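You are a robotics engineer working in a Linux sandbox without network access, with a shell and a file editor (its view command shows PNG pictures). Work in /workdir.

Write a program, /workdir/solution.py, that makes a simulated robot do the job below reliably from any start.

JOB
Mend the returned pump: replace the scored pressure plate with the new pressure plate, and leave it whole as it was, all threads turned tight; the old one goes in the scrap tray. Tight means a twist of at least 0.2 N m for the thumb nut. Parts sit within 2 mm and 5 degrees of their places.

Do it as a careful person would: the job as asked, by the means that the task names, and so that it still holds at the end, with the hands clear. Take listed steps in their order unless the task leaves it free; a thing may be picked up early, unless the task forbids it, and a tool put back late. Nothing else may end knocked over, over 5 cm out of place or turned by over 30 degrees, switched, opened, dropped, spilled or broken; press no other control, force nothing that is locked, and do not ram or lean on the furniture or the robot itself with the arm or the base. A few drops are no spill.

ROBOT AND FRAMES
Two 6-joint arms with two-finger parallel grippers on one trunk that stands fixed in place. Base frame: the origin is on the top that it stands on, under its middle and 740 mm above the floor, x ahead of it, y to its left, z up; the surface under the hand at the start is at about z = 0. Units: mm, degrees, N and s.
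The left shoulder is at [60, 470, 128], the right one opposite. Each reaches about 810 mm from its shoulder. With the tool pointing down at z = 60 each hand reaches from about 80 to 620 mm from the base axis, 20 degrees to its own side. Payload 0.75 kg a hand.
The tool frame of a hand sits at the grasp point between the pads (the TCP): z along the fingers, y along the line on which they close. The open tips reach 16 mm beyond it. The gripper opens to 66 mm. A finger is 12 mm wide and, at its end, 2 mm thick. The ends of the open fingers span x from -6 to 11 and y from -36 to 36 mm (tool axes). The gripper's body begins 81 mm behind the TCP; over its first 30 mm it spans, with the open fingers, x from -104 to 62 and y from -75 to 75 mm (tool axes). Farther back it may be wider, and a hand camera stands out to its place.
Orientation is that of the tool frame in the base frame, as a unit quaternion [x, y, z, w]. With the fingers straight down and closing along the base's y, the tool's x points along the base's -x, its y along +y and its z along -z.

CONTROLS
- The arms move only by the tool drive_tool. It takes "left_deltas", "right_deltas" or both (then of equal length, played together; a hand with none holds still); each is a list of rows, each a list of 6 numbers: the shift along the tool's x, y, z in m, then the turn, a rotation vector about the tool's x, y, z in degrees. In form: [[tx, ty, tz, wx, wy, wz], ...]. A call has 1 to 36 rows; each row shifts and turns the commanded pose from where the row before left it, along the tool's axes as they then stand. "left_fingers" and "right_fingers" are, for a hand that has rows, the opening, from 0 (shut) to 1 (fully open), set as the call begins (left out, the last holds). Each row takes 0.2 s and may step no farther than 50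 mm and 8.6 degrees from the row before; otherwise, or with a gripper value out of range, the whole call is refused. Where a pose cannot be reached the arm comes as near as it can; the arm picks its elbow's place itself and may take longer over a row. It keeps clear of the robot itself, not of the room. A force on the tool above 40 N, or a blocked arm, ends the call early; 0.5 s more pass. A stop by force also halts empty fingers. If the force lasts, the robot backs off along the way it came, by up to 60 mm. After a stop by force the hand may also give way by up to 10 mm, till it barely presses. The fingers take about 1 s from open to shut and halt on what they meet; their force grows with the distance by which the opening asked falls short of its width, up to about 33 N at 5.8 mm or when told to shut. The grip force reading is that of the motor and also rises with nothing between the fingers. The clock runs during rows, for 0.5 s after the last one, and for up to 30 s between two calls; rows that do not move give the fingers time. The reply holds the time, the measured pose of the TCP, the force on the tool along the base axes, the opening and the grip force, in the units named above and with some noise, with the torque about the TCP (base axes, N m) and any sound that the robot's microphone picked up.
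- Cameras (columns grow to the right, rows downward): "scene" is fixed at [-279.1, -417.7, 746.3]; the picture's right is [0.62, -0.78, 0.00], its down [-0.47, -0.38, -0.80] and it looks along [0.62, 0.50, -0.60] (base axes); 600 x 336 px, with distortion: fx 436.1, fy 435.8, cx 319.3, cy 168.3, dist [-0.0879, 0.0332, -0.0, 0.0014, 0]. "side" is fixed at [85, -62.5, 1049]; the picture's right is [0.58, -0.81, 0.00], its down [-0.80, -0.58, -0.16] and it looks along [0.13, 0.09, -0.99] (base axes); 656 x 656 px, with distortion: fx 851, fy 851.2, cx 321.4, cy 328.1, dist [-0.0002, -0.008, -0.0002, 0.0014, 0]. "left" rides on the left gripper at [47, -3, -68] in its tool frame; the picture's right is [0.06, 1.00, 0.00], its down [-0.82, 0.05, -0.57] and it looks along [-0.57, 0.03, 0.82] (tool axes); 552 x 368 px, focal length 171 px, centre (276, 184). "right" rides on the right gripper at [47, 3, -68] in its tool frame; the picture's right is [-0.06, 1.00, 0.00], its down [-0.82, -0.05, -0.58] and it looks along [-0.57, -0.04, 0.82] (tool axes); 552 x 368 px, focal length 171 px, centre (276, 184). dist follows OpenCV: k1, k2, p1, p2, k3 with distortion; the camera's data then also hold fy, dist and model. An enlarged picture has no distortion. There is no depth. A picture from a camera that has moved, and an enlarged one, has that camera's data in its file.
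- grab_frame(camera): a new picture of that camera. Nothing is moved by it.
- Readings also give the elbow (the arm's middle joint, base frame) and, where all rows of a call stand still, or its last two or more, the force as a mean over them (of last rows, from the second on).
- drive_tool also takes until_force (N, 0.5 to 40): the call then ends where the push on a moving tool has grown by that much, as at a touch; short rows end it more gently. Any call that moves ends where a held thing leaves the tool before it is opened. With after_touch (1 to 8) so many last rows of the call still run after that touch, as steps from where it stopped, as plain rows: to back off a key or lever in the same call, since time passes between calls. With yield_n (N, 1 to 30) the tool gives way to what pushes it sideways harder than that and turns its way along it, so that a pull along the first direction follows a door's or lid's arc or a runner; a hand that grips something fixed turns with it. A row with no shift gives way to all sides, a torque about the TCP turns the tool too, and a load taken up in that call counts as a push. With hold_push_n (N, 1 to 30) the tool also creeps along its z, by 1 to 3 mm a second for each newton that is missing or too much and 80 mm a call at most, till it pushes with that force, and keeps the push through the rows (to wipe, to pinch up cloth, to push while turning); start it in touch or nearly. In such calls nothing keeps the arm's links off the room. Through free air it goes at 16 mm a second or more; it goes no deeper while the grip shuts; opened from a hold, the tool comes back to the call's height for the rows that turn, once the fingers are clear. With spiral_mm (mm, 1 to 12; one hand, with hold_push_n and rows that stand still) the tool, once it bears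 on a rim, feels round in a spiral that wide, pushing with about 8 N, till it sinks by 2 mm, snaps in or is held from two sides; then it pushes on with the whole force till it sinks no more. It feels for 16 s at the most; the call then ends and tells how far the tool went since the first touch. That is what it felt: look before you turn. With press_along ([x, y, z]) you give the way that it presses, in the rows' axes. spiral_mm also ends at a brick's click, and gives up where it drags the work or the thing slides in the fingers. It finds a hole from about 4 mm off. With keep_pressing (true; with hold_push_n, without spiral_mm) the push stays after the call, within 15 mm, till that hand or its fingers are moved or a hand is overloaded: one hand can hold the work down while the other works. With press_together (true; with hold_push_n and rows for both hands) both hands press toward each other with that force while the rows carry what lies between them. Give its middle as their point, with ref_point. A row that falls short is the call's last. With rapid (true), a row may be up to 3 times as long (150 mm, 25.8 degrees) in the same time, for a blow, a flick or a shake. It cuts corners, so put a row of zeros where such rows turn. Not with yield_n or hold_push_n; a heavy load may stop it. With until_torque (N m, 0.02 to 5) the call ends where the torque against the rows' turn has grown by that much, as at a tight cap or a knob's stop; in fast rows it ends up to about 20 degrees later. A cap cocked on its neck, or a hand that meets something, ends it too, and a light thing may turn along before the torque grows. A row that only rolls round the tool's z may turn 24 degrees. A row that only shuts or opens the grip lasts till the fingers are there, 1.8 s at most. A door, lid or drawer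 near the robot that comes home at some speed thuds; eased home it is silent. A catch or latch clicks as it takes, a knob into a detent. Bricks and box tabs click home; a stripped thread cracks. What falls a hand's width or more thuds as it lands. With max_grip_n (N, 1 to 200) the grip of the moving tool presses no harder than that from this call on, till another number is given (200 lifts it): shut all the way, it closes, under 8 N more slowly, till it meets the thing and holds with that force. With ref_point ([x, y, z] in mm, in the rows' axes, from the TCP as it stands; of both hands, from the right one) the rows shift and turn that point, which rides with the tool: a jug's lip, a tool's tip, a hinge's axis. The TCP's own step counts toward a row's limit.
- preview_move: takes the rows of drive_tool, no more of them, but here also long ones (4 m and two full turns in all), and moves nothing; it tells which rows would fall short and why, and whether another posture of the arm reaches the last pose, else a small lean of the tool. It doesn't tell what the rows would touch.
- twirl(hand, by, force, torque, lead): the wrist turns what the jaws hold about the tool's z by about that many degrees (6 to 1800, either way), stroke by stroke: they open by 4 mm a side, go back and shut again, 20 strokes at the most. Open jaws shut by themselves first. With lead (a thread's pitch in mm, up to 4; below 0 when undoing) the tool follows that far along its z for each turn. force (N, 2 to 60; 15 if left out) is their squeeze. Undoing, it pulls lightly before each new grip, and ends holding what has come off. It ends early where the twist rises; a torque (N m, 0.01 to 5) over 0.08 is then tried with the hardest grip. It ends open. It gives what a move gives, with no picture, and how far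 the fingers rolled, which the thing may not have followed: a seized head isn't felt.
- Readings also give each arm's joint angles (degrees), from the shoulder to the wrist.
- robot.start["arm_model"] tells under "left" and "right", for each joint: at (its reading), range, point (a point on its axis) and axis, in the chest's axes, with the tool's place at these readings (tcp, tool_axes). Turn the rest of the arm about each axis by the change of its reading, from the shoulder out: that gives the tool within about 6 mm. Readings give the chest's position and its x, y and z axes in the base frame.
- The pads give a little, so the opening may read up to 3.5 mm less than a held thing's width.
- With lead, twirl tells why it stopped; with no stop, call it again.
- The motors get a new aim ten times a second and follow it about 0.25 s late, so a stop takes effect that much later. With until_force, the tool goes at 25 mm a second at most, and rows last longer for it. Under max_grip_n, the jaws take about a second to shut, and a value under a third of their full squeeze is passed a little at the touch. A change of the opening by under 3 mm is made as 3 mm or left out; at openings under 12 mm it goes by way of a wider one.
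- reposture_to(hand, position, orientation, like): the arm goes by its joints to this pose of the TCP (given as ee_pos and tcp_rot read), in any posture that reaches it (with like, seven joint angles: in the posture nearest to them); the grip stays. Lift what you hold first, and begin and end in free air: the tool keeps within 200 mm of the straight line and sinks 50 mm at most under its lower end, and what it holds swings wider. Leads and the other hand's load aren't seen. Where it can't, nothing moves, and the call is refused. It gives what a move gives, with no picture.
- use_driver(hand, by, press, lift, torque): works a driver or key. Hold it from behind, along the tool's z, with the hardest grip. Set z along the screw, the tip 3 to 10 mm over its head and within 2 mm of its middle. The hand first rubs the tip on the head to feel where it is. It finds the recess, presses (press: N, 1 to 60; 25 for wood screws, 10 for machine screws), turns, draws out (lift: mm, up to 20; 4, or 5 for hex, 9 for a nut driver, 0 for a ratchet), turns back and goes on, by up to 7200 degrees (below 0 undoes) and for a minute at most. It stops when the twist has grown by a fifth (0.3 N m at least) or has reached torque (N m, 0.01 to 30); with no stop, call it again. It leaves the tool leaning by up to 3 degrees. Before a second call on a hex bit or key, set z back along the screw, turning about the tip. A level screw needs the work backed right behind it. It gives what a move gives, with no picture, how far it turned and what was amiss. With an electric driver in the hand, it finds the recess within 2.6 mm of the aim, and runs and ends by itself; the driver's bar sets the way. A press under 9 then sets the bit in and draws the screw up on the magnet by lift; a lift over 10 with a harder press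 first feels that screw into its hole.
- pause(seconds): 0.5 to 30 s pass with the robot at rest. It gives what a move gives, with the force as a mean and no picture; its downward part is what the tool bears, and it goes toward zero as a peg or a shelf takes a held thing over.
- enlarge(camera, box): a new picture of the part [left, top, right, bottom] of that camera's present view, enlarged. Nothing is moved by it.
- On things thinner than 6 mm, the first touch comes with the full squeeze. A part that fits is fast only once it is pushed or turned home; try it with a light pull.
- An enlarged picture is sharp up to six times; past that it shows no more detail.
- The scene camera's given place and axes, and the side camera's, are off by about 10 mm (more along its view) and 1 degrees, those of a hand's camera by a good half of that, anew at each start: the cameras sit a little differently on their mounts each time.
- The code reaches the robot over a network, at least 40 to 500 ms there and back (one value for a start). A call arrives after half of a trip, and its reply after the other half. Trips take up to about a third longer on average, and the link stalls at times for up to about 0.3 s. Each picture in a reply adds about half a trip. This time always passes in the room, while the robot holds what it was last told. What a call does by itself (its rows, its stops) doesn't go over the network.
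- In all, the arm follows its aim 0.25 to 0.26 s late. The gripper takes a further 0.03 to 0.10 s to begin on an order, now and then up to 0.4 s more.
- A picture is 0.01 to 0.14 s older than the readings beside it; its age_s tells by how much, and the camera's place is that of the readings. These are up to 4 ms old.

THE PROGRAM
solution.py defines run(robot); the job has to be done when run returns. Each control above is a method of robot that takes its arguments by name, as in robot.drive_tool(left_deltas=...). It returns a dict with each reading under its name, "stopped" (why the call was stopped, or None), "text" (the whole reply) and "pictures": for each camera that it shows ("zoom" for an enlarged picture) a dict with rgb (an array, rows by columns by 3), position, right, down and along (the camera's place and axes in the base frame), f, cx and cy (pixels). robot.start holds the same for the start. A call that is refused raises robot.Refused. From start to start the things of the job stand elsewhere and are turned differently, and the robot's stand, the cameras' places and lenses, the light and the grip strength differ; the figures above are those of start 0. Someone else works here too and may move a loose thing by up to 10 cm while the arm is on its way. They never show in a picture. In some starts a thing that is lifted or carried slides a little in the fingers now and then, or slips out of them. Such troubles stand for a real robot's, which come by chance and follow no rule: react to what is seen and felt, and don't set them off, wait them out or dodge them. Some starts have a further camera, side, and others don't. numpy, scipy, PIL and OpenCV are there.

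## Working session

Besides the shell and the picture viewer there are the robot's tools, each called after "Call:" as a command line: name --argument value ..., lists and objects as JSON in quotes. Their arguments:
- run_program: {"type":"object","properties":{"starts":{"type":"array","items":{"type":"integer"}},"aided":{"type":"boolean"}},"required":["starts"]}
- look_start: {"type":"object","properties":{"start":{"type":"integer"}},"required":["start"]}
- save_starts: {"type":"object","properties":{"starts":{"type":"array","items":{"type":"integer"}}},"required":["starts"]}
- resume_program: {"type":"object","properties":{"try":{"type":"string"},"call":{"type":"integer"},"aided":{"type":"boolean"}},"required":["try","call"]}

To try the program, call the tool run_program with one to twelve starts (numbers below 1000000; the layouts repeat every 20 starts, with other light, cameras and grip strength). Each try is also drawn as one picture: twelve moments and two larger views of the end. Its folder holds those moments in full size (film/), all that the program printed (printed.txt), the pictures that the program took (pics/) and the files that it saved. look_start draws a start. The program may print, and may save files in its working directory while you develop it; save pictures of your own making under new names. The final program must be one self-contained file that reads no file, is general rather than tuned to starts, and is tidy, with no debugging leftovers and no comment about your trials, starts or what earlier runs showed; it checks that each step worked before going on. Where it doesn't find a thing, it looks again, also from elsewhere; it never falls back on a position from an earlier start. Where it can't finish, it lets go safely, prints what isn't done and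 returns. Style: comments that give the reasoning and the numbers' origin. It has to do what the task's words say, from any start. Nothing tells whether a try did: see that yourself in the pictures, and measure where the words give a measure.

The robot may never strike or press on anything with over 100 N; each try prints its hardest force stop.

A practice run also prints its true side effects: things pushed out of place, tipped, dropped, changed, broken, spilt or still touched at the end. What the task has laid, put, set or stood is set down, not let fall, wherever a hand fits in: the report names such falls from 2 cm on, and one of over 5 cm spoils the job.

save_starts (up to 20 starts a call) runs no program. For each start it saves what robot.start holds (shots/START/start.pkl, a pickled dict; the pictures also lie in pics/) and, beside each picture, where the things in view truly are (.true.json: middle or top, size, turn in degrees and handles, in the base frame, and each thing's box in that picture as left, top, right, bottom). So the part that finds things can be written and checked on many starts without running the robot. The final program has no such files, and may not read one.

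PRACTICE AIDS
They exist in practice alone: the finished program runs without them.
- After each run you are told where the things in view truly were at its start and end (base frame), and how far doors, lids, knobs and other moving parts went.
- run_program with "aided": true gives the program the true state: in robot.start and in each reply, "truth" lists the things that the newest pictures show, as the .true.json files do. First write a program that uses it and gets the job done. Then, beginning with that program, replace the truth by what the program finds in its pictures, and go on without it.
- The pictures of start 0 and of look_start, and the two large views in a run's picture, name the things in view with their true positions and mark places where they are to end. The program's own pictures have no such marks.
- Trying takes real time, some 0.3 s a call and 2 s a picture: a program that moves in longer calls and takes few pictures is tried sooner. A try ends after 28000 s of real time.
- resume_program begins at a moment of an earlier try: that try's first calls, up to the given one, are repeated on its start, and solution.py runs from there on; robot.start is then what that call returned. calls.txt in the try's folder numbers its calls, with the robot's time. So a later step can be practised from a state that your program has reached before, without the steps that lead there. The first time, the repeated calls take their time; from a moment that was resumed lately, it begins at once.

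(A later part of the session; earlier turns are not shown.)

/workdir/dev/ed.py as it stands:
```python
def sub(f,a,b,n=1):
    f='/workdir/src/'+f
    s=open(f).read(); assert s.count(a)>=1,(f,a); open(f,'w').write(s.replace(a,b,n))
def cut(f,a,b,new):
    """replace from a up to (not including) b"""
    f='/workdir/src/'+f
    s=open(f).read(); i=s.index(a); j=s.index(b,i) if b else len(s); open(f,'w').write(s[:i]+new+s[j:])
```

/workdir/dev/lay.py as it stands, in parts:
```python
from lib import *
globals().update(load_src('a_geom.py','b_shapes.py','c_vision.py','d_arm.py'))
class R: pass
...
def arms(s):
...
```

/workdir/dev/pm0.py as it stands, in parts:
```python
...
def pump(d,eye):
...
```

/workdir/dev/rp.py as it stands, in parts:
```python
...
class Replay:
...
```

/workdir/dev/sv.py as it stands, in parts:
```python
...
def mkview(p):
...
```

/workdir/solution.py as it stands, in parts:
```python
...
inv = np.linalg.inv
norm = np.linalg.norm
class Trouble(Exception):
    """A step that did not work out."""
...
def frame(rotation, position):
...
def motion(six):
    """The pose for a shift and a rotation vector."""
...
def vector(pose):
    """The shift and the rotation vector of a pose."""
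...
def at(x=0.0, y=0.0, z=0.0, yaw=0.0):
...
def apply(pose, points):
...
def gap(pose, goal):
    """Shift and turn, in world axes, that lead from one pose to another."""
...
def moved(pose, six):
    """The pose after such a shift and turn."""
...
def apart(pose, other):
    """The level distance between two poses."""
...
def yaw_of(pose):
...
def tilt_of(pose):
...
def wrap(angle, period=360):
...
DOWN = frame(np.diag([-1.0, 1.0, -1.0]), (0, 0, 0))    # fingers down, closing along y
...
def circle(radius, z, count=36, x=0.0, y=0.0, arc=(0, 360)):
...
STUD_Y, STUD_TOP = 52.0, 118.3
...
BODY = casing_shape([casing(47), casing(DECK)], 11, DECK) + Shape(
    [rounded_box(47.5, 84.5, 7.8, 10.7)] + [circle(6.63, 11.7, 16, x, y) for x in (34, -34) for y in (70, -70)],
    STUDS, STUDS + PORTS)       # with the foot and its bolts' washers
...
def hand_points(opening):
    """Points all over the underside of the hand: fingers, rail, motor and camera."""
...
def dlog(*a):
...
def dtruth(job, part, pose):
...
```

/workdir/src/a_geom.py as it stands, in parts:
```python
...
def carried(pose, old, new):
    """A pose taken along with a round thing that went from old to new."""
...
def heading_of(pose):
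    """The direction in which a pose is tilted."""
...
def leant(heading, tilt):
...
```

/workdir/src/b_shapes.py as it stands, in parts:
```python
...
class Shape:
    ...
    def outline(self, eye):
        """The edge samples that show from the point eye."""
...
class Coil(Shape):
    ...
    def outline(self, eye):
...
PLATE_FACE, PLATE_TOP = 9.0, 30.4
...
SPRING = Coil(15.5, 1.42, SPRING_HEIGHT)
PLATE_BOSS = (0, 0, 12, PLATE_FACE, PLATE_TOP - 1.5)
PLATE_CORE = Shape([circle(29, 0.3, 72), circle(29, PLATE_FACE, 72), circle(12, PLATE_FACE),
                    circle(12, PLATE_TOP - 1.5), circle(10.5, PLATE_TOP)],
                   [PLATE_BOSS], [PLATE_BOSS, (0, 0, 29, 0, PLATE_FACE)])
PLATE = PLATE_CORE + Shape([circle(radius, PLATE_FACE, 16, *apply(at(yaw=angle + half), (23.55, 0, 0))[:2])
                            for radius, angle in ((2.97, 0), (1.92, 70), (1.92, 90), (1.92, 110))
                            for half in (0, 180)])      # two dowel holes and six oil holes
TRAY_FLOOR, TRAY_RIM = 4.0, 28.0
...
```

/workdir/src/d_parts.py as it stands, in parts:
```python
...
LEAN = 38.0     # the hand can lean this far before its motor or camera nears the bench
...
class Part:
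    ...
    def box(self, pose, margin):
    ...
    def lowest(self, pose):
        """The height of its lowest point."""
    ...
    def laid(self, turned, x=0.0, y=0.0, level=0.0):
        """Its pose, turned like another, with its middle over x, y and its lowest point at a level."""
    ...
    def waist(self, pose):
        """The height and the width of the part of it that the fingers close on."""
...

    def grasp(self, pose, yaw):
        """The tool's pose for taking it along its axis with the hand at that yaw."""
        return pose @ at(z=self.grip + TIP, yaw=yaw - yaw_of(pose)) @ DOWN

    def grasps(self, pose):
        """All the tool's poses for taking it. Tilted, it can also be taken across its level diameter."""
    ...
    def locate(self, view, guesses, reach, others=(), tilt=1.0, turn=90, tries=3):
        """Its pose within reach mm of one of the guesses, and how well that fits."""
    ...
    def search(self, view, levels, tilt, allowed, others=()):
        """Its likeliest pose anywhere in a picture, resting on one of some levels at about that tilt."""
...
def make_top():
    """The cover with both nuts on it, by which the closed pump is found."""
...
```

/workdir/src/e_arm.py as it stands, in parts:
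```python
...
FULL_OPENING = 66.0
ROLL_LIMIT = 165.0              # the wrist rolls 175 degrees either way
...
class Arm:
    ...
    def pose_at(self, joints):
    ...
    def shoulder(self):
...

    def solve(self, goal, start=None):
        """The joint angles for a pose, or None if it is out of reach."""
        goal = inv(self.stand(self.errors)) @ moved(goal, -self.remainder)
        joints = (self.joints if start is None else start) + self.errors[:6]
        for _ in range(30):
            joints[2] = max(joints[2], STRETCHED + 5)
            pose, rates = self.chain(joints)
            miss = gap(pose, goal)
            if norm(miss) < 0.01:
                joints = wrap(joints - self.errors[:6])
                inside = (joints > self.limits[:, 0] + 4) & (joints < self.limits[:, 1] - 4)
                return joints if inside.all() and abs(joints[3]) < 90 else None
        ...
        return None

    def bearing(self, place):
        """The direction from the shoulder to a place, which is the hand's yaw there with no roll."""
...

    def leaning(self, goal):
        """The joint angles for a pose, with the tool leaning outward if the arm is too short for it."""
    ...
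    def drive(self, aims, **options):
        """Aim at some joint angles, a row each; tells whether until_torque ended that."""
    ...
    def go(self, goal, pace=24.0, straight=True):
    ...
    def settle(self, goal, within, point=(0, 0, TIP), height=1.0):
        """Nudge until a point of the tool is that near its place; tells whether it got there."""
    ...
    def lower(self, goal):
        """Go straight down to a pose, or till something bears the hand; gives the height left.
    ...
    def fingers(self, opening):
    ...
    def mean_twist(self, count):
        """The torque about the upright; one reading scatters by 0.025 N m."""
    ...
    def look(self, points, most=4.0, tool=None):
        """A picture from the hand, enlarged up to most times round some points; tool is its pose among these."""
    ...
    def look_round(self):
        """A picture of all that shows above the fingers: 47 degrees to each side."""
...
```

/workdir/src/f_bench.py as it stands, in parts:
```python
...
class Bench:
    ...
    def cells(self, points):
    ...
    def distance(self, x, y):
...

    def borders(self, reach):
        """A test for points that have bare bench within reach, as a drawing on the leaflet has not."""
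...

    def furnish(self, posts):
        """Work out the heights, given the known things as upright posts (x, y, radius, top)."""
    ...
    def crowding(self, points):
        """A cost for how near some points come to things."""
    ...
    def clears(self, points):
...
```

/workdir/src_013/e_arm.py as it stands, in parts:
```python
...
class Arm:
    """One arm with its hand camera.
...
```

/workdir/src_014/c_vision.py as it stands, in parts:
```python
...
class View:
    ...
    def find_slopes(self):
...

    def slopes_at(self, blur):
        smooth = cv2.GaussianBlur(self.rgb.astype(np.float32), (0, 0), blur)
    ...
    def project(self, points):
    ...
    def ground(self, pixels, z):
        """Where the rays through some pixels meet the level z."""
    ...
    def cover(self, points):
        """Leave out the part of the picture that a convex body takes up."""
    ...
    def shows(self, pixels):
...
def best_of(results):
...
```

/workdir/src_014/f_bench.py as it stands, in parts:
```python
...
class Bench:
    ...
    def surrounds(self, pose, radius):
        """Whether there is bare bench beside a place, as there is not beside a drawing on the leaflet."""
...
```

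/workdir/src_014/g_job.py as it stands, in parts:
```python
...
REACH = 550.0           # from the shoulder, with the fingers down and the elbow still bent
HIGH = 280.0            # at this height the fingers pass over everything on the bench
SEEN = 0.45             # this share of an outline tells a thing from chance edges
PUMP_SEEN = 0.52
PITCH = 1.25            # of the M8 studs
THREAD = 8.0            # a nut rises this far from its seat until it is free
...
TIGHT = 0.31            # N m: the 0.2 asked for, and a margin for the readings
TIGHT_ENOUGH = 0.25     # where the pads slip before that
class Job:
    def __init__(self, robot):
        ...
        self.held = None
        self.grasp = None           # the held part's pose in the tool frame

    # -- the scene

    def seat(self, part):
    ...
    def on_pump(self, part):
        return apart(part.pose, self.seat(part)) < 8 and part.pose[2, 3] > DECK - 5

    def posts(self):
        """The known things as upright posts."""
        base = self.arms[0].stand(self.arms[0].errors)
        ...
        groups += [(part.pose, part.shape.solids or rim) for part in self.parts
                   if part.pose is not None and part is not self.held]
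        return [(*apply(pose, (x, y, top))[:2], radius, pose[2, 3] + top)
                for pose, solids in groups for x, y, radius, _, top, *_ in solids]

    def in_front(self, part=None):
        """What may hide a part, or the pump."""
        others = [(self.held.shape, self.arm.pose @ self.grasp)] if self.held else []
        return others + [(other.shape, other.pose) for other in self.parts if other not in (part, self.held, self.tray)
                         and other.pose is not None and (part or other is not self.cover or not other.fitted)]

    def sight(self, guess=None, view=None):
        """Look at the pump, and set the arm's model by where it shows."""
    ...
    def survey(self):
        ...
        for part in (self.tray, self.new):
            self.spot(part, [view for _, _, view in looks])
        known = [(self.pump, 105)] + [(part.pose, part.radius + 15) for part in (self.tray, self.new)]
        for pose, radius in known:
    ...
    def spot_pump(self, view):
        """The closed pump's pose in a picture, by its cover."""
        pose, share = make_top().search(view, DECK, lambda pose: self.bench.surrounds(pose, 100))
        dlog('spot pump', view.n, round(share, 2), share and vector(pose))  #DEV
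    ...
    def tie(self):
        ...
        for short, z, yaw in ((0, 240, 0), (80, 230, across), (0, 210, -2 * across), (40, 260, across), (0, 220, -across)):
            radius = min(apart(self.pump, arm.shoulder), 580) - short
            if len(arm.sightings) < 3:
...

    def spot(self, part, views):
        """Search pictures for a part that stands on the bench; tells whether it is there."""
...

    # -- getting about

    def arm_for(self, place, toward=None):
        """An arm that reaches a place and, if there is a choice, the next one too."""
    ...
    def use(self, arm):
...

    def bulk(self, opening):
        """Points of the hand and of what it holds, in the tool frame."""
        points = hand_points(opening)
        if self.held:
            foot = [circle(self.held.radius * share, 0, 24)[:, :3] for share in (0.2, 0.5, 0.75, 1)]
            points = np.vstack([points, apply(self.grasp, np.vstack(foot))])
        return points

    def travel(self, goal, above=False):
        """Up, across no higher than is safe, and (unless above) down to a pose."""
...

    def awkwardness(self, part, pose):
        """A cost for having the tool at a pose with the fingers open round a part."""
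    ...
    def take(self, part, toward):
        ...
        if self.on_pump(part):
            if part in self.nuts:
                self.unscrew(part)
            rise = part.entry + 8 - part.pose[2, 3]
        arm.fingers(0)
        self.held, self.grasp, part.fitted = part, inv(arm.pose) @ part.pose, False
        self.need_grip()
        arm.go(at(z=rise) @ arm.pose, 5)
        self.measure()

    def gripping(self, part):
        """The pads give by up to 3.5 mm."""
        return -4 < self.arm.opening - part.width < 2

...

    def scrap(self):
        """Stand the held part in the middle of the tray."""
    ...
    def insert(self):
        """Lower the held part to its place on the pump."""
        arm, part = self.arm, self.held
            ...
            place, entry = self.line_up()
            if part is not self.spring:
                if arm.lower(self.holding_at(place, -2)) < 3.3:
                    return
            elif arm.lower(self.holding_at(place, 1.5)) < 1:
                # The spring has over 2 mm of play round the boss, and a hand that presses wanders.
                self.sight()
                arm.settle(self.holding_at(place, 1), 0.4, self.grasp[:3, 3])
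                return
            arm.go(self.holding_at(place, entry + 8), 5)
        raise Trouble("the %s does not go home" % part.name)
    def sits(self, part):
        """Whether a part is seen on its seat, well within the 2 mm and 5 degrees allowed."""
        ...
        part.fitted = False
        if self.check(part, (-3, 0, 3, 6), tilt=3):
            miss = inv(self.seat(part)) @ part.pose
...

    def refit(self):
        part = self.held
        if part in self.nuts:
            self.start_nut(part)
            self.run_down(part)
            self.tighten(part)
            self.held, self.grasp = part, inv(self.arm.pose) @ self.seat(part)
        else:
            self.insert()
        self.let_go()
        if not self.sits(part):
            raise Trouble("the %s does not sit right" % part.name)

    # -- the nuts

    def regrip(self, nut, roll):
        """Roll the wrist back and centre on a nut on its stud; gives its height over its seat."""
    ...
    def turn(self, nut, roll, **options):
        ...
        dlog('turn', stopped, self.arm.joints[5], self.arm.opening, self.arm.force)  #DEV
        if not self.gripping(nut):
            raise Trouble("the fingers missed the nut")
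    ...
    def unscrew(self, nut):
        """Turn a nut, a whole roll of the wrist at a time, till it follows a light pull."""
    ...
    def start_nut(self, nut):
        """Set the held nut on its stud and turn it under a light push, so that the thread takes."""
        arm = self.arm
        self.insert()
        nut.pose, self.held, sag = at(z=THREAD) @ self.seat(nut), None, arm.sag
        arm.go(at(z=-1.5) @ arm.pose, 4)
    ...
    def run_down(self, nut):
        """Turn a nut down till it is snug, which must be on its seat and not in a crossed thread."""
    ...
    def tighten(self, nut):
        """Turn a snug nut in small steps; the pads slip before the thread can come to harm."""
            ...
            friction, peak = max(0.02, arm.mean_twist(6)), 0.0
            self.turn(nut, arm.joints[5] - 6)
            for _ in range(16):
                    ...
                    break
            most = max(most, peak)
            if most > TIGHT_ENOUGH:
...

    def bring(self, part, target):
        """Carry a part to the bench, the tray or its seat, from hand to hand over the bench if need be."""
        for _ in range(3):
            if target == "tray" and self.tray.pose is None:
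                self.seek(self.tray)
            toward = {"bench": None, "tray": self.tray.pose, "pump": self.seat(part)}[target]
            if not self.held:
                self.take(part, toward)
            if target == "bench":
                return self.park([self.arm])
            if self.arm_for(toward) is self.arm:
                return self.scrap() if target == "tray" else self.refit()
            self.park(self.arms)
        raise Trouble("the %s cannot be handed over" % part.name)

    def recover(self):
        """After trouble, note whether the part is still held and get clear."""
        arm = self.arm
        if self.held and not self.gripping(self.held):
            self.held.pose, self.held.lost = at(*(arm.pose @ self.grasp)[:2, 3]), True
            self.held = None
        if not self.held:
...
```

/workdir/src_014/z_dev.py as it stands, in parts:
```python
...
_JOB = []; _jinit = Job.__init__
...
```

```bash
cd /workdir/dev; python3 - <<'E'
from ed import *
cut('f_bench.py','    def borders(','    def furnish(','''    def surrounds(self, points, radius):
        """Which points have bare bench round them, as a drawing on the leaflet has not."""
        rings = points[..., None, :] + circle(radius + 25, 0)[:, :3]
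        return (self.bare[self.cells(rings)].mean(-1) > 0.15) & (abs(points[..., :2] - [250, 0]) < [330, 620]).all(-1)

''')
g='g_job.py'
sub(g,'''PUMP_SEEN = 0.52
''','''PUMP_SEEN = 0.52        # the pump gives 0.6 to 0.8, clutter up to 0.42
SURE = 0.65             # no wrong pose fits as well as this
''')
sub(g,'''        self.grasp = None           # the held part's pose in the tool frame
''','''        self.grasp = None           # the held part's pose in the tool frame
        self.width = 0.0            # what the fingers are to close on
''')
sub(g,'''    def posts(self):
        """The known things as upright posts."""''','''    def posts(self, without=None):
        """The known things as upright posts."""''')
sub(g,'''if part.pose is not None and part is not self.held]
        return [(*apply(pose, (x, y, top))[:2], radius, pose[2, 3] + top)
                for pose, solids in groups for x, y, radius, _, top, *_ in solids]
''','''if self.placed(part) and part is not without]
        ends = [(apply(pose, (x, y, z)), radius, np.sin(np.radians(tilt_of(pose))))
                for pose, solids in groups for x, y, radius, bottom, top, *_ in solids for z in (bottom, top)]
        return [(x, y, radius, z + radius * sine) for (x, y, z), radius, sine in ends]
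''')
sub(g,'''    def posts(''','''    def placed(self, part):
        """Whether a part stands at a known place."""
        return part.pose is not None and not part.lost and part is not self.held

    def near_pump(self, part):
        return apart(part.middle(part.pose), self.pump) < 70 and part.lowest(part.pose) > DECK / 2

    def posts(''')
sub(g,'''        return apart(part.pose, self.seat(part)) < 8 and part.pose[2, 3] > DECK - 5
''','''        return apart(part.pose, self.seat(part)) < 8 and part.pose[2, 3] > DECK - 5 and tilt_of(part.pose) < 15
''')
sub(g,'''for other in self.parts if other not in (part, self.held, self.tray)
                         and other.pose is not None and (part''','''for other in self.parts if other not in (part, self.tray)
                         and self.placed(other) and (part''')
sub(g,'''make_top().search(view, DECK, lambda pose: self.bench.surrounds(pose, 100))''','''make_top().search(view, [DECK], 0, lambda points: self.bench.surrounds(points, 100))''')
sub(g,'''            self.spot(part, [view for _, _, view in looks])
''','''            pose, share = best_of([self.spot(part, view) for _, _, view in looks])
            part.pose = pose if share > SEEN else None
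''')
cut(g,'    def spot(self','    # -- getting about','''    def spot(self, part, view, fallen=False):
        """Search a picture for a part: upright on the bench or, if it may have fallen, anyhow and on the pump too."""
        def allowed(points):
            out = norm(points[..., :2] - self.pump[:2, 3], axis=-1)
            return np.where(points[..., 2] > DECK - 5, out < 75, (out > 40) & self.bench.surrounds(points, part.radius))

        view = view.without([other.box(other.pose, -3) for other in self.parts
                             if other is not part and other.colour is part.colour and self.placed(other)])
        others = self.in_front(part) + [(BODY, self.pump)]
        pose, share = part.search(view, [0], 0, allowed, others)
        if share and (share > SURE or not fallen):
            middle = view.ground(view.project(part.middle(pose)[:3, 3]), part.height / 2)
            pose = pose if fallen else at(*middle[:2], yaw=yaw_of(pose))
        elif fallen:
            pose, share = best_of([(pose, share)] + [
                part.search(view, levels, tilt, allowed, others)
                for levels in ((0, 11), range(int(DECK), 130, 13)) for tilt in (0, 15, 32, *part.lies)])
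        dlog('spot', part.name, view.n, round(share, 2), share and part.middle(pose)[:3, 3], share and round(tilt_of(pose)), dtruth(self, part, pose))  #DEV
        return pose, share

    def check(self, part, rises=(-3, 0, 3)):
        """Look closely at a part where it should be; tells whether it is there."""
        reach = max(16, 0.4 * part.radius)
        view = self.arm.look(part.box(part.pose, reach + 2))
        guesses = [at(z=rise) @ part.pose for rise in rises]
        pose, share = part.locate(view, guesses, reach, self.in_front(part), 1 if tilt_of(part.pose) < 3 else 4)
        dlog('check', part.name, view.n, round(share, 2), share and gap(part.pose, pose), dtruth(self, part, pose))  #DEV
        if share > SEEN:
            part.pose = pose
        return share > SEEN

    def inspect(self, part, pose):
        """Search again from close above what may be a fallen part."""
        middle = part.middle(pose)
        arm = self.use(self.arm_for(middle))
        self.bench.furnish(self.posts())
        stations = [middle @ at(z=part.radius + 55, yaw=yaw) @ DOWN for yaw in range(0, 360, 30)]
        station = min(stations, key=lambda station: self.awkwardness(station, FULL_OPENING))
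        while not self.bench.clears(apply(station, hand_points(FULL_OPENING))) and station[2, 3] < HIGH:
            station = at(z=10) @ station
        self.travel(station)
        if apart(middle, self.pump) < 100:
            self.sight()
        return self.spot(part, arm.look(part.box(pose, 25), 2.5), fallen=True)

    def seek(self, part):
        """Look for a part that is not where it was: first round that place, then all over the bench."""
        stations = [] if part.pose is None else [at(*part.pose[:2, 3], 175 + part.height, yaw) for yaw in (0, 90, -90, 180)]
        stations += [at(x, y, HIGH, yaw) for y in (150, -150) for x, yaw in ((300, 0), (160, 0), (180, 90), (180, -90))]
        stations += [at(x, y, HIGH) for y in (-400, 400) for x in (380, 230)]
        part.lost, fallen = True, part is not self.tray
        for station in stations:
            if not self.held:
                self.use(self.arm_for(station)).fingers(FULL_OPENING)
            if apart(station, self.arm.shoulder) > REACH + 30 or not self.arm.rolls_to(station @ DOWN):
                continue
            self.travel(station @ DOWN, above=True)
            pose, share = self.spot(part, self.arm.look_round(), fallen)
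            if fallen and share > SEEN:
                pose, share = self.inspect(part, pose)
            if share > PUMP_SEEN:
                part.pose, part.lost = pose, False
                return
        raise Trouble("the %s was not found" % part.name)

''')
sub('c_vision.py','''    def slopes_at(''','''    def without(self, bodies):
        """The view with some more convex bodies left out."""
        view = copy.copy(self)
        view.covered = self.covered.copy()
        for corners in bodies:
            if (apply(inv(self.camera), corners)[:, 2] > 5).all():
                view.cover(corners)
        view.find_slopes()
        return view

    def slopes_at(''')
sub('e_arm.py','''    def leaning(''','''    def rolls_to(self, goal):
        return abs(wrap(yaw_of(goal @ DOWN) - self.bearing(goal))) < ROLL_LIMIT - 10

    def leaning(''')
cut(g,'    def bulk(','    def travel(','''    def bulk(self, opening):
        """Points of the hand and of what it holds, in the tool frame."""
        points = hand_points(opening)
        if self.held:
            foot = [circle(self.held.radius * share, 0, 24)[:, :3] for share in (0.2, 0.5, 0.75, 1)]
            points = np.vstack([points, apply(self.grasp, np.vstack(foot)), self.held.box(self.grasp, 0)])
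        return points

''')
cut(g,'    def awkwardness(','    def scrap(','''    def awkwardness(self, pose, opening):
        """A cost for having the open hand at a pose."""
        points = apply(pose, hand_points(opening))
        possible = self.arm.rolls_to(pose) if tilt_of(pose @ DOWN) < 8 else self.arm.solve(pose, margin=12) is not None
        # Yaw 0 keeps the bulky motor away from the trunk.
        return self.bench.crowding(points) + abs(yaw_of(pose @ DOWN)) / 20 + 1e4 * (not possible)

    def handiest(self, places):
        """Of some places for the held part, the one that leaves the hand most room."""
        return min(places, key=lambda place: self.awkwardness(self.holding_at(place), self.opening))

    # -- taking and putting down

    @property
    def opening(self):
        return min(self.width + 14, FULL_OPENING)

    def choose_grasp(self, part, failed):
        """The tool's pose for taking a part: with room, in line with it, and unlike those that failed."""
        def cost(goal):
            grasp = inv(part.pose) @ goal
            ends = [goal] + [self.seat(part) @ grasp] * (part is self.cover)        # it goes back the same way round
            return (sum(self.awkwardness(end, self.opening) for end in ends) + 10 * tilt_of(grasp @ DOWN)
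                    + 2000 * sum(norm(gap(goal, other)[3:]) < 25 for other in failed))

        if part in self.nuts and self.on_pump(part):
            return part.grasp(at(*part.pose[:3, 3]), self.arm.bearing(part.pose) + 8 - ROLL_LIMIT)
        self.bench.furnish(self.posts(without=part))
        return min(part.grasps(part.pose), key=cost)

    def reach_for(self, part, toward):
        """Bring the open fingers round a part, following it if it has been moved."""
        failed = []
        for _ in range(6):
            if not self.placed(part):
                self.seek(part)
            arm, expected = self.use(self.arm_for(part.pose, toward)), part.pose
            self.width = part.waist(expected)[1]
            goal, clear = self.choose_grasp(part, failed), part.overhang(expected) + 16
            arm.fingers(self.opening)
            self.travel(goal @ at(z=-clear))
            if self.near_pump(part):
                self.sight()
            part.lost = not self.check(part)
            if part.lost or apart(part.pose, expected) > 10:
                continue
            goal, expected = carried(goal, expected, part.pose), part.pose
            arm.settle(goal @ at(z=6 - clear), 1.5, height=3)
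            arm.go(goal @ at(z=-2.5), 6)
            if self.check(part) and apart(part.pose, expected) < 5 and arm.settle(carried(goal, expected, part.pose), 0.7):
                return
            failed.append(goal)
            arm.go(goal @ at(z=-clear), 6)
        raise Trouble("the fingers did not get round the %s" % part.name)

    def take(self, part, toward):
        self.reach_for(part, toward)
        arm, rise = self.arm, 20
        if part in self.nuts and self.on_pump(part):
            self.unscrew(part)
        if self.near_pump(part):
            rise = max(10, (part.entry if part.fitted else STUD_TOP) + 8 - part.lowest(part.pose))
        arm.fingers(0)
        self.held, self.grasp, part.fitted = part, inv(arm.pose) @ part.pose, False
        self.need_grip()
        arm.go(at(z=rise) @ arm.pose, 5)
        self.measure()

    def gripping(self):
        """The pads give by up to 3.5 mm."""
        return -4 < self.arm.opening - self.width < 2

    def need_grip(self):
        if not self.gripping():
            raise Trouble("the %s is not in the fingers" % self.held.name)

    def measure(self):
        """See how the held part lies now: it can slide and swing between the pads."""
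        arm, part = self.arm, self.held
        self.need_grip()
        view = arm.look(part.box(DOWN @ self.grasp, 8), tool=DOWN)
        found = []
        for slips, swings in (((-2, 0, 2, 4, 6), (-8, 0, 8)), (range(0, 15, 2), range(-32, 33, 8))):
            guesses = [DOWN @ at(z=10) @ motion((0, 0, slip, 0, swing, 0)) @ at(z=-10) @ self.grasp
                       for slip in slips for swing in swings]
            found.append(part.locate(view, guesses, 6, tilt=3, turn=40, tries=4))
            if found[-1][1] > SURE:
                break
        pose, share = best_of(found)
        dlog('measure', part.name, view.n, round(share, 2), arm.opening, share and gap(DOWN @ self.grasp, pose), share and vector(DOWN @ pose @ DOWN), share and dtruth(self, part, arm.pose @ DOWN @ pose))  #DEV
        if share > SEEN:
            self.grasp = DOWN @ pose

    def holding_at(self, pose, rise=0.0):
        """The tool's pose that puts the held part at a pose, or above it."""
        return at(z=rise) @ pose @ inv(self.grasp)

    def let_go(self):
        arm, part = self.arm, self.held
        part.pose = arm.pose @ self.grasp
        arm.fingers(self.opening - 2)
        self.held = None
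        arm.go(arm.pose @ at(z=-part.overhang(part.pose) - 18), 6)

    def set_down(self, place):
        """Lower the held part from just over a place till it stands, and let go."""
        arm = self.arm
        for _ in range(2):      # it touches too early if it has slid meanwhile
            before = self.grasp
            self.measure()
            place = place @ at(yaw=yaw_of(inv(before) @ self.grasp))
            arm.settle(self.holding_at(place, 18), 3, height=3)
            arm.go(self.holding_at(place, 4), 6)
            if arm.lower(self.holding_at(place, -5)) < 10:
                return self.let_go()
        self.bench.bare &= self.bench.distance(*place[:2, 3]) > self.held.radius
        raise Trouble("something lies under the %s" % self.held.name)

    def best_lie(self):
        """How to turn the held part for putting it down: upright, or as far toward that as the hand can lean."""
        hanging = DOWN @ self.grasp
        if tilt_of(hanging) > 165:
            return leant(heading_of(hanging), 180 - tilt_of(hanging)) @ hanging
        return leant(heading_of(hanging), -min(tilt_of(hanging), LEAN)) @ hanging

    def park(self, arms):
        """Put the held part on a free place near the pump that all these arms reach."""
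        part, bench, lie = self.held, self.bench, self.best_lie()
        bench.furnish(self.posts())
        spans = {arm: bench.distance(*arm.shoulder[:2, 3]) for arm in self.arms}
        room = part.radius + (40 if tilt_of(lie) < 1 else 130)      # a leaning hand needs more
        cost = bench.distance(*self.pump[:2, 3]) / 10 + np.maximum(room - bench.room, 0)
        for arm, span in spans.items():
            if arm in arms:
                cost += 1e4 * (span > REACH - 10) + np.maximum(abs(span - 360) - 100, 0) / 5
            else:
                cost += 20 * (span < REACH + part.radius + 40)     # leave room for handing over
        cost += 1e4 * (bench.room < part.radius + 12)
        lies, choices = [part.laid(at(yaw=yaw) @ lie) for yaw in range(0, 360, 30)], []
        for index in np.argsort(cost[::3, ::3], axis=None)[:80]:
            x, y, price = (grid[::3, ::3].flat[index] for grid in (bench.x, bench.y, cost))
            place = self.handiest([at(x, y) @ lie for lie in lies])
            choices.append((place, -price - self.awkwardness(self.holding_at(place), self.opening)))
        place, worth = best_of(choices)
        dlog('park', part.name, vector(place), round(tilt_of(place)), worth)  #DEV
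        if worth < -1e4:
            raise Trouble("there is no room to put the %s down" % part.name)
        self.travel(self.holding_at(place, 22))
        self.set_down(place)
        # Let go on an edge, it rocks to the nearest way of lying.
        tilt = tilt_of(part.pose)
        rock = min((0, 180, *part.lies), key=lambda rest: abs(rest - tilt)) - tilt
        part.pose = part.laid(leant(heading_of(part.pose), rock) @ part.pose, *part.middle(part.pose)[:2, 3], part.lowest(part.pose))

''')
sub('d_parts.py','''    def grasp(self''','''    def overhang(self, pose):
        """How far it reaches in between the fingers."""
        return self.height - self.grip if tilt_of(pose) < 10 else self.waist(pose)[1] / 2 + 8

    def grasp(self''')
sub('e_arm.py','def solve(self, goal, start=None):','def solve(self, goal, start=None, margin=4):')
sub('e_arm.py','self.limits[:, 0] + 4) & (joints < self.limits[:, 1] - 4)','self.limits[:, 0] + margin) & (joints < self.limits[:, 1] - margin)')
sub(g,'self.check(part, (-3, 0, 3, 6), tilt=3)','self.check(part, (-3, 0, 3, 6))')
sub(g,'if not self.gripping(nut):','if not self.gripping():')
sub(g,'self.held and not self.gripping(self.held):','self.held and not self.gripping():')
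sub(g,'''            self.held.pose, self.held.lost = at(*(arm.pose @ self.grasp)[:2, 3]), True
''','''            self.held.pose, self.held.lost = arm.pose @ self.grasp, True
''')
sub(g,'''            if part is not self.spring:
                if arm.lower(self.holding_at(place, -2)) < 3.3:
                    return
''','''            if part in self.nuts:
                left = arm.lower(self.holding_at(place, -5))
                if 2 < left < 6.3:
                    return True
                if left <= 2:       # its thread takes from one face only
                    arm.go(self.holding_at(place, entry + 8), 5)
                    self.grasp = self.grasp @ at(z=part.height) @ DOWN
                    return False
            elif part is not self.spring:
                if arm.lower(self.holding_at(place, -2)) < 3.3:
                    return True
''')
sub(g,'''self.grasp[:3, 3])
                return
            arm.go(''','''self.grasp[:3, 3])
                return True
            arm.go(''')
sub(g,'"""Lower the held part to its place on the pump."""','"""Lower the held part to its place on the pump, unless it proves to be upside down."""')
cut(g,'    def refit(','    # -- the nuts','''    def refit(self):
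        """Fit the held part to the pump; tells whether it was the right way up for that."""
        part = self.held
        if not self.insert():
            return False
        if part in self.nuts:
            self.start_nut(part)
            self.run_down(part)
            self.tighten(part)
            self.held, self.grasp = part, inv(self.arm.pose) @ self.seat(part)
        self.let_go()
        if not self.sits(part):
            raise Trouble("the %s does not sit right" % part.name)
        return True

''')
sub(g,'''        """Set the held nut on its stud and turn it under a light push, so that the thread takes."""
        arm = self.arm
        self.insert()
''','''        """Turn a nut that was set on its stud under a light push, so that the thread takes."""
        arm = self.arm
''')
cut(g,'            self.turn(nut, arm.joints[5] - 6)','            most = max','''            self.turn(nut, arm.joints[5] - 1)
            for _ in range(22):     # slipping pads catch anew on each flute, every 18 degrees
                arm.drive([arm.aim - [0, 0, 0, 0, 0, 2]])
                twist = arm.mean_twist(2) - friction
                if twist > 0.2:
                    twist = arm.mean_twist(6) - friction
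                peak = max(peak, twist)
                dlog('tighten', arm.aim[5] - arm.joints[5], arm.opening, friction, twist)  #DEV
                if twist > TIGHT or peak > max(TIGHT_ENOUGH, twist + 0.05):
                    break
''')
cut(g,'    def bring(','    def recover(','''    def bring(self, part, target):
        """Carry a part to the bench, the tray or its seat; by way of the bench to change hands or to right it."""
        for _ in range(8):
            if target == "tray" and not self.placed(self.tray):
                self.seek(self.tray)
            toward = {"bench": None, "tray": self.tray.pose, "pump": self.seat(part)}[target]
            if not self.held:
                self.take(part, toward)
            if target == "bench":
                return self.park([self.arm])
            if tilt_of(DOWN @ self.grasp) > 12:
                self.park([self.arm])
            elif self.arm_for(toward) is not self.arm:
                self.park(self.arms)
            elif target == "tray":
                return self.scrap()
            elif self.refit():
                return
        raise Trouble("the %s does not get to the %s" % (part.name, target))

''')
sub(g,'min(apart(self.pump, arm.shoulder), 580)','min(apart(self.pump, arm.shoulder), 570)')
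E
cd ..; ./mk.sh; python3 -m pyflakes solution.py; grep -h -B1 -A1 'thumb nut pump' runs/014_start22/log.txt | head -0; for s in 18 22 24 27 29; do awk '/===== thumb nut pump/{f=1} f&&/lower/{printf "%s|", $0} f&&/turn/{print ""; f=0}' runs/014_start$s/log.txt | sed -e 's/\[[0-9]* [0-9]*\] *lower//g' -e 's/  */ /g' | awk -F'|' '{print $(NF-2) "|" $(NF-1)}' | head -1; done
```

```text
 3.0 [-0.9 -0.2 1.6 -0.1 -0.2 0.2] [-1. 0.9 8.2]| 1.6 [-0.9 -0.2 1.5 -0. -0.2 -0.1] [-1. 0.1 11.1]
 2.3 [-0.7 0.5 2.1 0. 0.2 -0. ] [-1.6 2.7 8.3]| 2.1 [-0.7 0.5 2.1 0. 0.2 0.1] [-2. 1.9 10.7]
 3.0 [-0.5 0.3 1.9 0. -0. 0.1] [-1.9 1.4 9.9]| 1.9 [-0.5 0.3 1.8 -0.1 0. 0.1] [-2.5 1. 13.1]
 2.2 [-0.2 -0.3 2.2 -0.1 0. -0.1] [-4.8 9.1 7. ]| 2.2 [-0.2 -0.3 2.1 -0.1 0. -0.1] [-1.7 3.9 15.3]
 1.7 [-0.6 -0.1 1.7 0. 0.1 -0.1] [-7.3 8.2 6.5]| 1.7 [-0.6 -0.1 1.7 0.1 0. -0.1] [-6.2 7.1 11.1]
python3.13: No module named pyflakes
```

```bash
cd /workdir/dev; python3 - <<'E'
from ed import *
g='g_job.py'
sub(g,'(40 if tilt_of(lie) < 1 else 130)','(40 if tilt_of(DOWN @ self.grasp) < 12 else 130)')
sub(g,'PUMP_SEEN = 0.52        # the pump gives 0.6 to 0.8, clutter up to 0.42','FOUND = 0.52            # a search over a whole picture meets better chance fits')
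sub(g,'PUMP_SEEN','FOUND',99)
cut(g,'''        pose, share = part.search(view, [0], 0, allowed, others)''','''        dlog('spot', part''','''        pose, share = part.search(view, [0], 0, allowed, others)
        if fallen and share < SURE:
            pose, share = best_of([(pose, share)] + [
                part.search(view, levels, tilt, allowed, others)
                for levels in ((0, 11), range(int(DECK), 130, 13)) for tilt in (0, 15, 32, *part.lies)])
        elif share and not fallen:      # its size in the picture tells its distance less well than the bench does
            pose = at(*view.ground(view.project(part.middle(pose)[:3, 3]), part.height / 2)[:2], yaw=yaw_of(pose))
''')
E
cat > ../src/x_drop.py <<'E'


# ---- development only: staged drops
_DROP = dict(armed=False, rng=None, p=0.6)
_play, _bring = Arm.play, Job.persist
def _persist(s, step, *a):
    if _DROP['rng'] is None: _DROP['rng'] = np.random.default_rng(int(abs(s.robot.start['left_ee_pos'][0] * 10 + s.robot.start['left_wrist_force'][2] * 1000) + 7 * int(s.robot.start['pictures']['left']['rgb'].sum())))
    _DROP['armed'] = bool(a) and _DROP['rng'].random() < _DROP['p']
    return _bring(s, step, *a)
Job.persist = _persist
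def _pl(s, path, **o):
    job, rng = _JOB[0] if _JOB else None, _DROP['rng']
    if not (job and job.held and _DROP['armed'] and len(path) > 16 and not o): return _play(s, path, **o)
    poses = [s.pose_at(j) for j in path]
    if apart(poses[0], poses[-1]) < 30: return _play(s, path, **o)
    _DROP['armed'] = False
    over = [i for i, p in enumerate(poses) if apart(p, job.pump) < 75 and i > 1]
    high = [i for i, p in enumerate(poses) if apart(p, job.pump) > 95 and p[2, 3] > 110 + job.held.grip]
    mode = 'over' if over and (rng.random() < 0.6 or not high) else 'high' if high else 'any'
    k = int(rng.choice(dict(over=over, high=high, any=list(range(3, len(path) - 2)))[mode]))
    _play(s, path[:k] + [path[k]] * 2)
    if mode == 'high' and job.held is not job.cover:
        away = np.degrees(np.arctan2(*(s.pose[:2, 3] - job.pump[:2, 3])[::-1]))
        g = frame((leant(away, rng.uniform(20, 45)) @ s.pose)[:3, :3], s.pose[:3, 3])
        if s.solve(g, margin=10) is not None and job.bench.clears(apply(g, hand_points(50))): s.go(g)
    dlog('STAGED', mode, job.held.name, (inv(job.pump) @ s.pose @ job.grasp)[:3, 3], round(tilt_of(s.pose @ DOWN)))
    s.fingers(job.width + 12); s.fingers(10)
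    raise Trouble('staged drop')
Arm.play = _pl
E
cat > t1.py <<'E'
from rp import *
def mkjob(run,n):
    r=Replay(run); job=Job(r); V=r.P[n]['view']; job.pump=V['pump']; job.arm=job.arms[V['side']=='right']
    for p,(pose,f) in zip(job.parts,V['parts']): p.pose,p.fitted=pose,f
    job.bench.bare[:]=True
    return job,r
if __name__=='__main__':
  for n in (280,282,285,290):
    job,r=mkjob('014_start26',n); t=time.time(); v=mkview(r.P[n])
    pose,share=job.spot(job.old,v,True); print(n,round(share,2),(inv(job.pump)@job.old.middle(pose))[:3,3],round(tilt_of(pose)),round(time.time()-t,1))
  for part in (job.cover,job.ring,job.spring,job.nuts[0]):
    t=time.time(); part.lost=True; pose,share=job.spot(part,mkview(r.P[280]),True); part.lost=False; print(part.name,round(share,2),share and gap(part.pose,pose)[:3],share and round(tilt_of(pose)),round(time.time()-t,1))
E
python3 t1.py
```

```text
280 0.88 [ 3.3 -5.7 62.4] 170 12.2
282 0.96 [ 1.6 -5.5 65.1] 171 10.1
285 0.72 [  0.1  11.7 101.3] 179 11.5
290 0.7 [ 1.8 -8.8 84.8] 12 11.3
cover 0.47 [ 25.4 407.8  41.9] 39 18.8
backing ring 0.72 [327.7 143.8  12.6] 40 7.8
plate spring 0.0 0.0 0.0 7.5
thumb nut 0.72 [-2.5  0.2  0.7] 2 0.3
```

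```bash
cd /workdir/dev; python3 - <<'E'
from ed import *
g='g_job.py'
cut(g,'    def spot(self','    def check(','''    def spot(self, part, view, fallen=False):
        """Search a picture for a part: upright on the bench or, if it may have fallen, anyhow and on the pump too."""
        def allowed(points):
            out = norm(points[..., :2] - self.pump[:2, 3], axis=-1)
            return np.where(points[..., 2] > DECK - 5, out < 75, (out > 40) & self.bench.surrounds(points, part.radius))

        def evidence(pose, share):
            """From some sides a part shows so few edges that they fit anything round."""
            floor = DECK if apart(part.middle(pose), self.pump) < 25 else 0
            count = view.shows(view.outline(part.shape, pose, others)[1]).sum()
            return count * (share - 0.3) * (part.lowest(pose) > floor - 10)

        view = view.without([other.box(other.pose, -3) for other in self.parts
                             if other is not part and other.colour is part.colour and self.placed(other)])
        others = self.in_front(part) + [(BODY, self.pump)]
        pose, share = part.search(view, [0], 0, allowed, others)
        if fallen and share < SURE:
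            found = [(pose, share)] + [part.search(view, levels, tilt, allowed, others) for tilt in (0, 15, 32, *part.lies)
                                       for levels in ((0, 11), range(int(DECK), 130, 13))]
            dlog('   ', [(round(s, 2), round(evidence(p, s)), round(tilt_of(p)), round(part.lowest(p))) for p, s in found if s > 0.4])  #DEV
            pose, share = max(found, key=lambda result: result[1] > SEEN and evidence(*result))
        elif share and not fallen:      # its size in the picture tells its distance less well than the bench does
            pose = at(*view.ground(view.project(part.middle(pose)[:3, 3]), part.height / 2)[:2], yaw=yaw_of(pose))
        dlog('spot', part.name, view.n, round(share, 2), share and part.middle(pose)[:3, 3], share and round(tilt_of(pose)), dtruth(self, part, pose))  #DEV
        return pose, share

''')
sub('b_shapes.py','''circle(radius, PLATE_FACE, 16, *apply''','''circle(radius, z, 16, *apply''')
sub('b_shapes.py','''for half in (0, 180)])      # two''','''for half in (0, 180) for z in (0, PLATE_FACE)])      # two''')
sub('b_shapes.py','''                   [PLATE_BOSS], [PLATE_BOSS, (0, 0, 29, 0, PLATE_FACE)])''','''                   PLATE_BODY, PLATE_BODY)''')
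sub('b_shapes.py','''PLATE_BOSS = (0, 0, 12, PLATE_FACE, PLATE_TOP - 1.5)''','''PLATE_BODY = [(0, 0, 29, 0, PLATE_FACE), (0, 0, 12, PLATE_FACE, PLATE_TOP - 1.5)]''')
E
python3 t1.py | head -4; cd ..; ./mk.sh x_drop.py
```

```text
280 0.68 [ 1.8 -9.3 85.2] 12 13.5
282 0.7 [ 2.2 -8.7 84.7] 12 11.7
285 0.66 [ 1.2 -9.5 84.4] 13 13.5
290 0.71 [ 1.8 -8.9 84.7] 12 13.7
```

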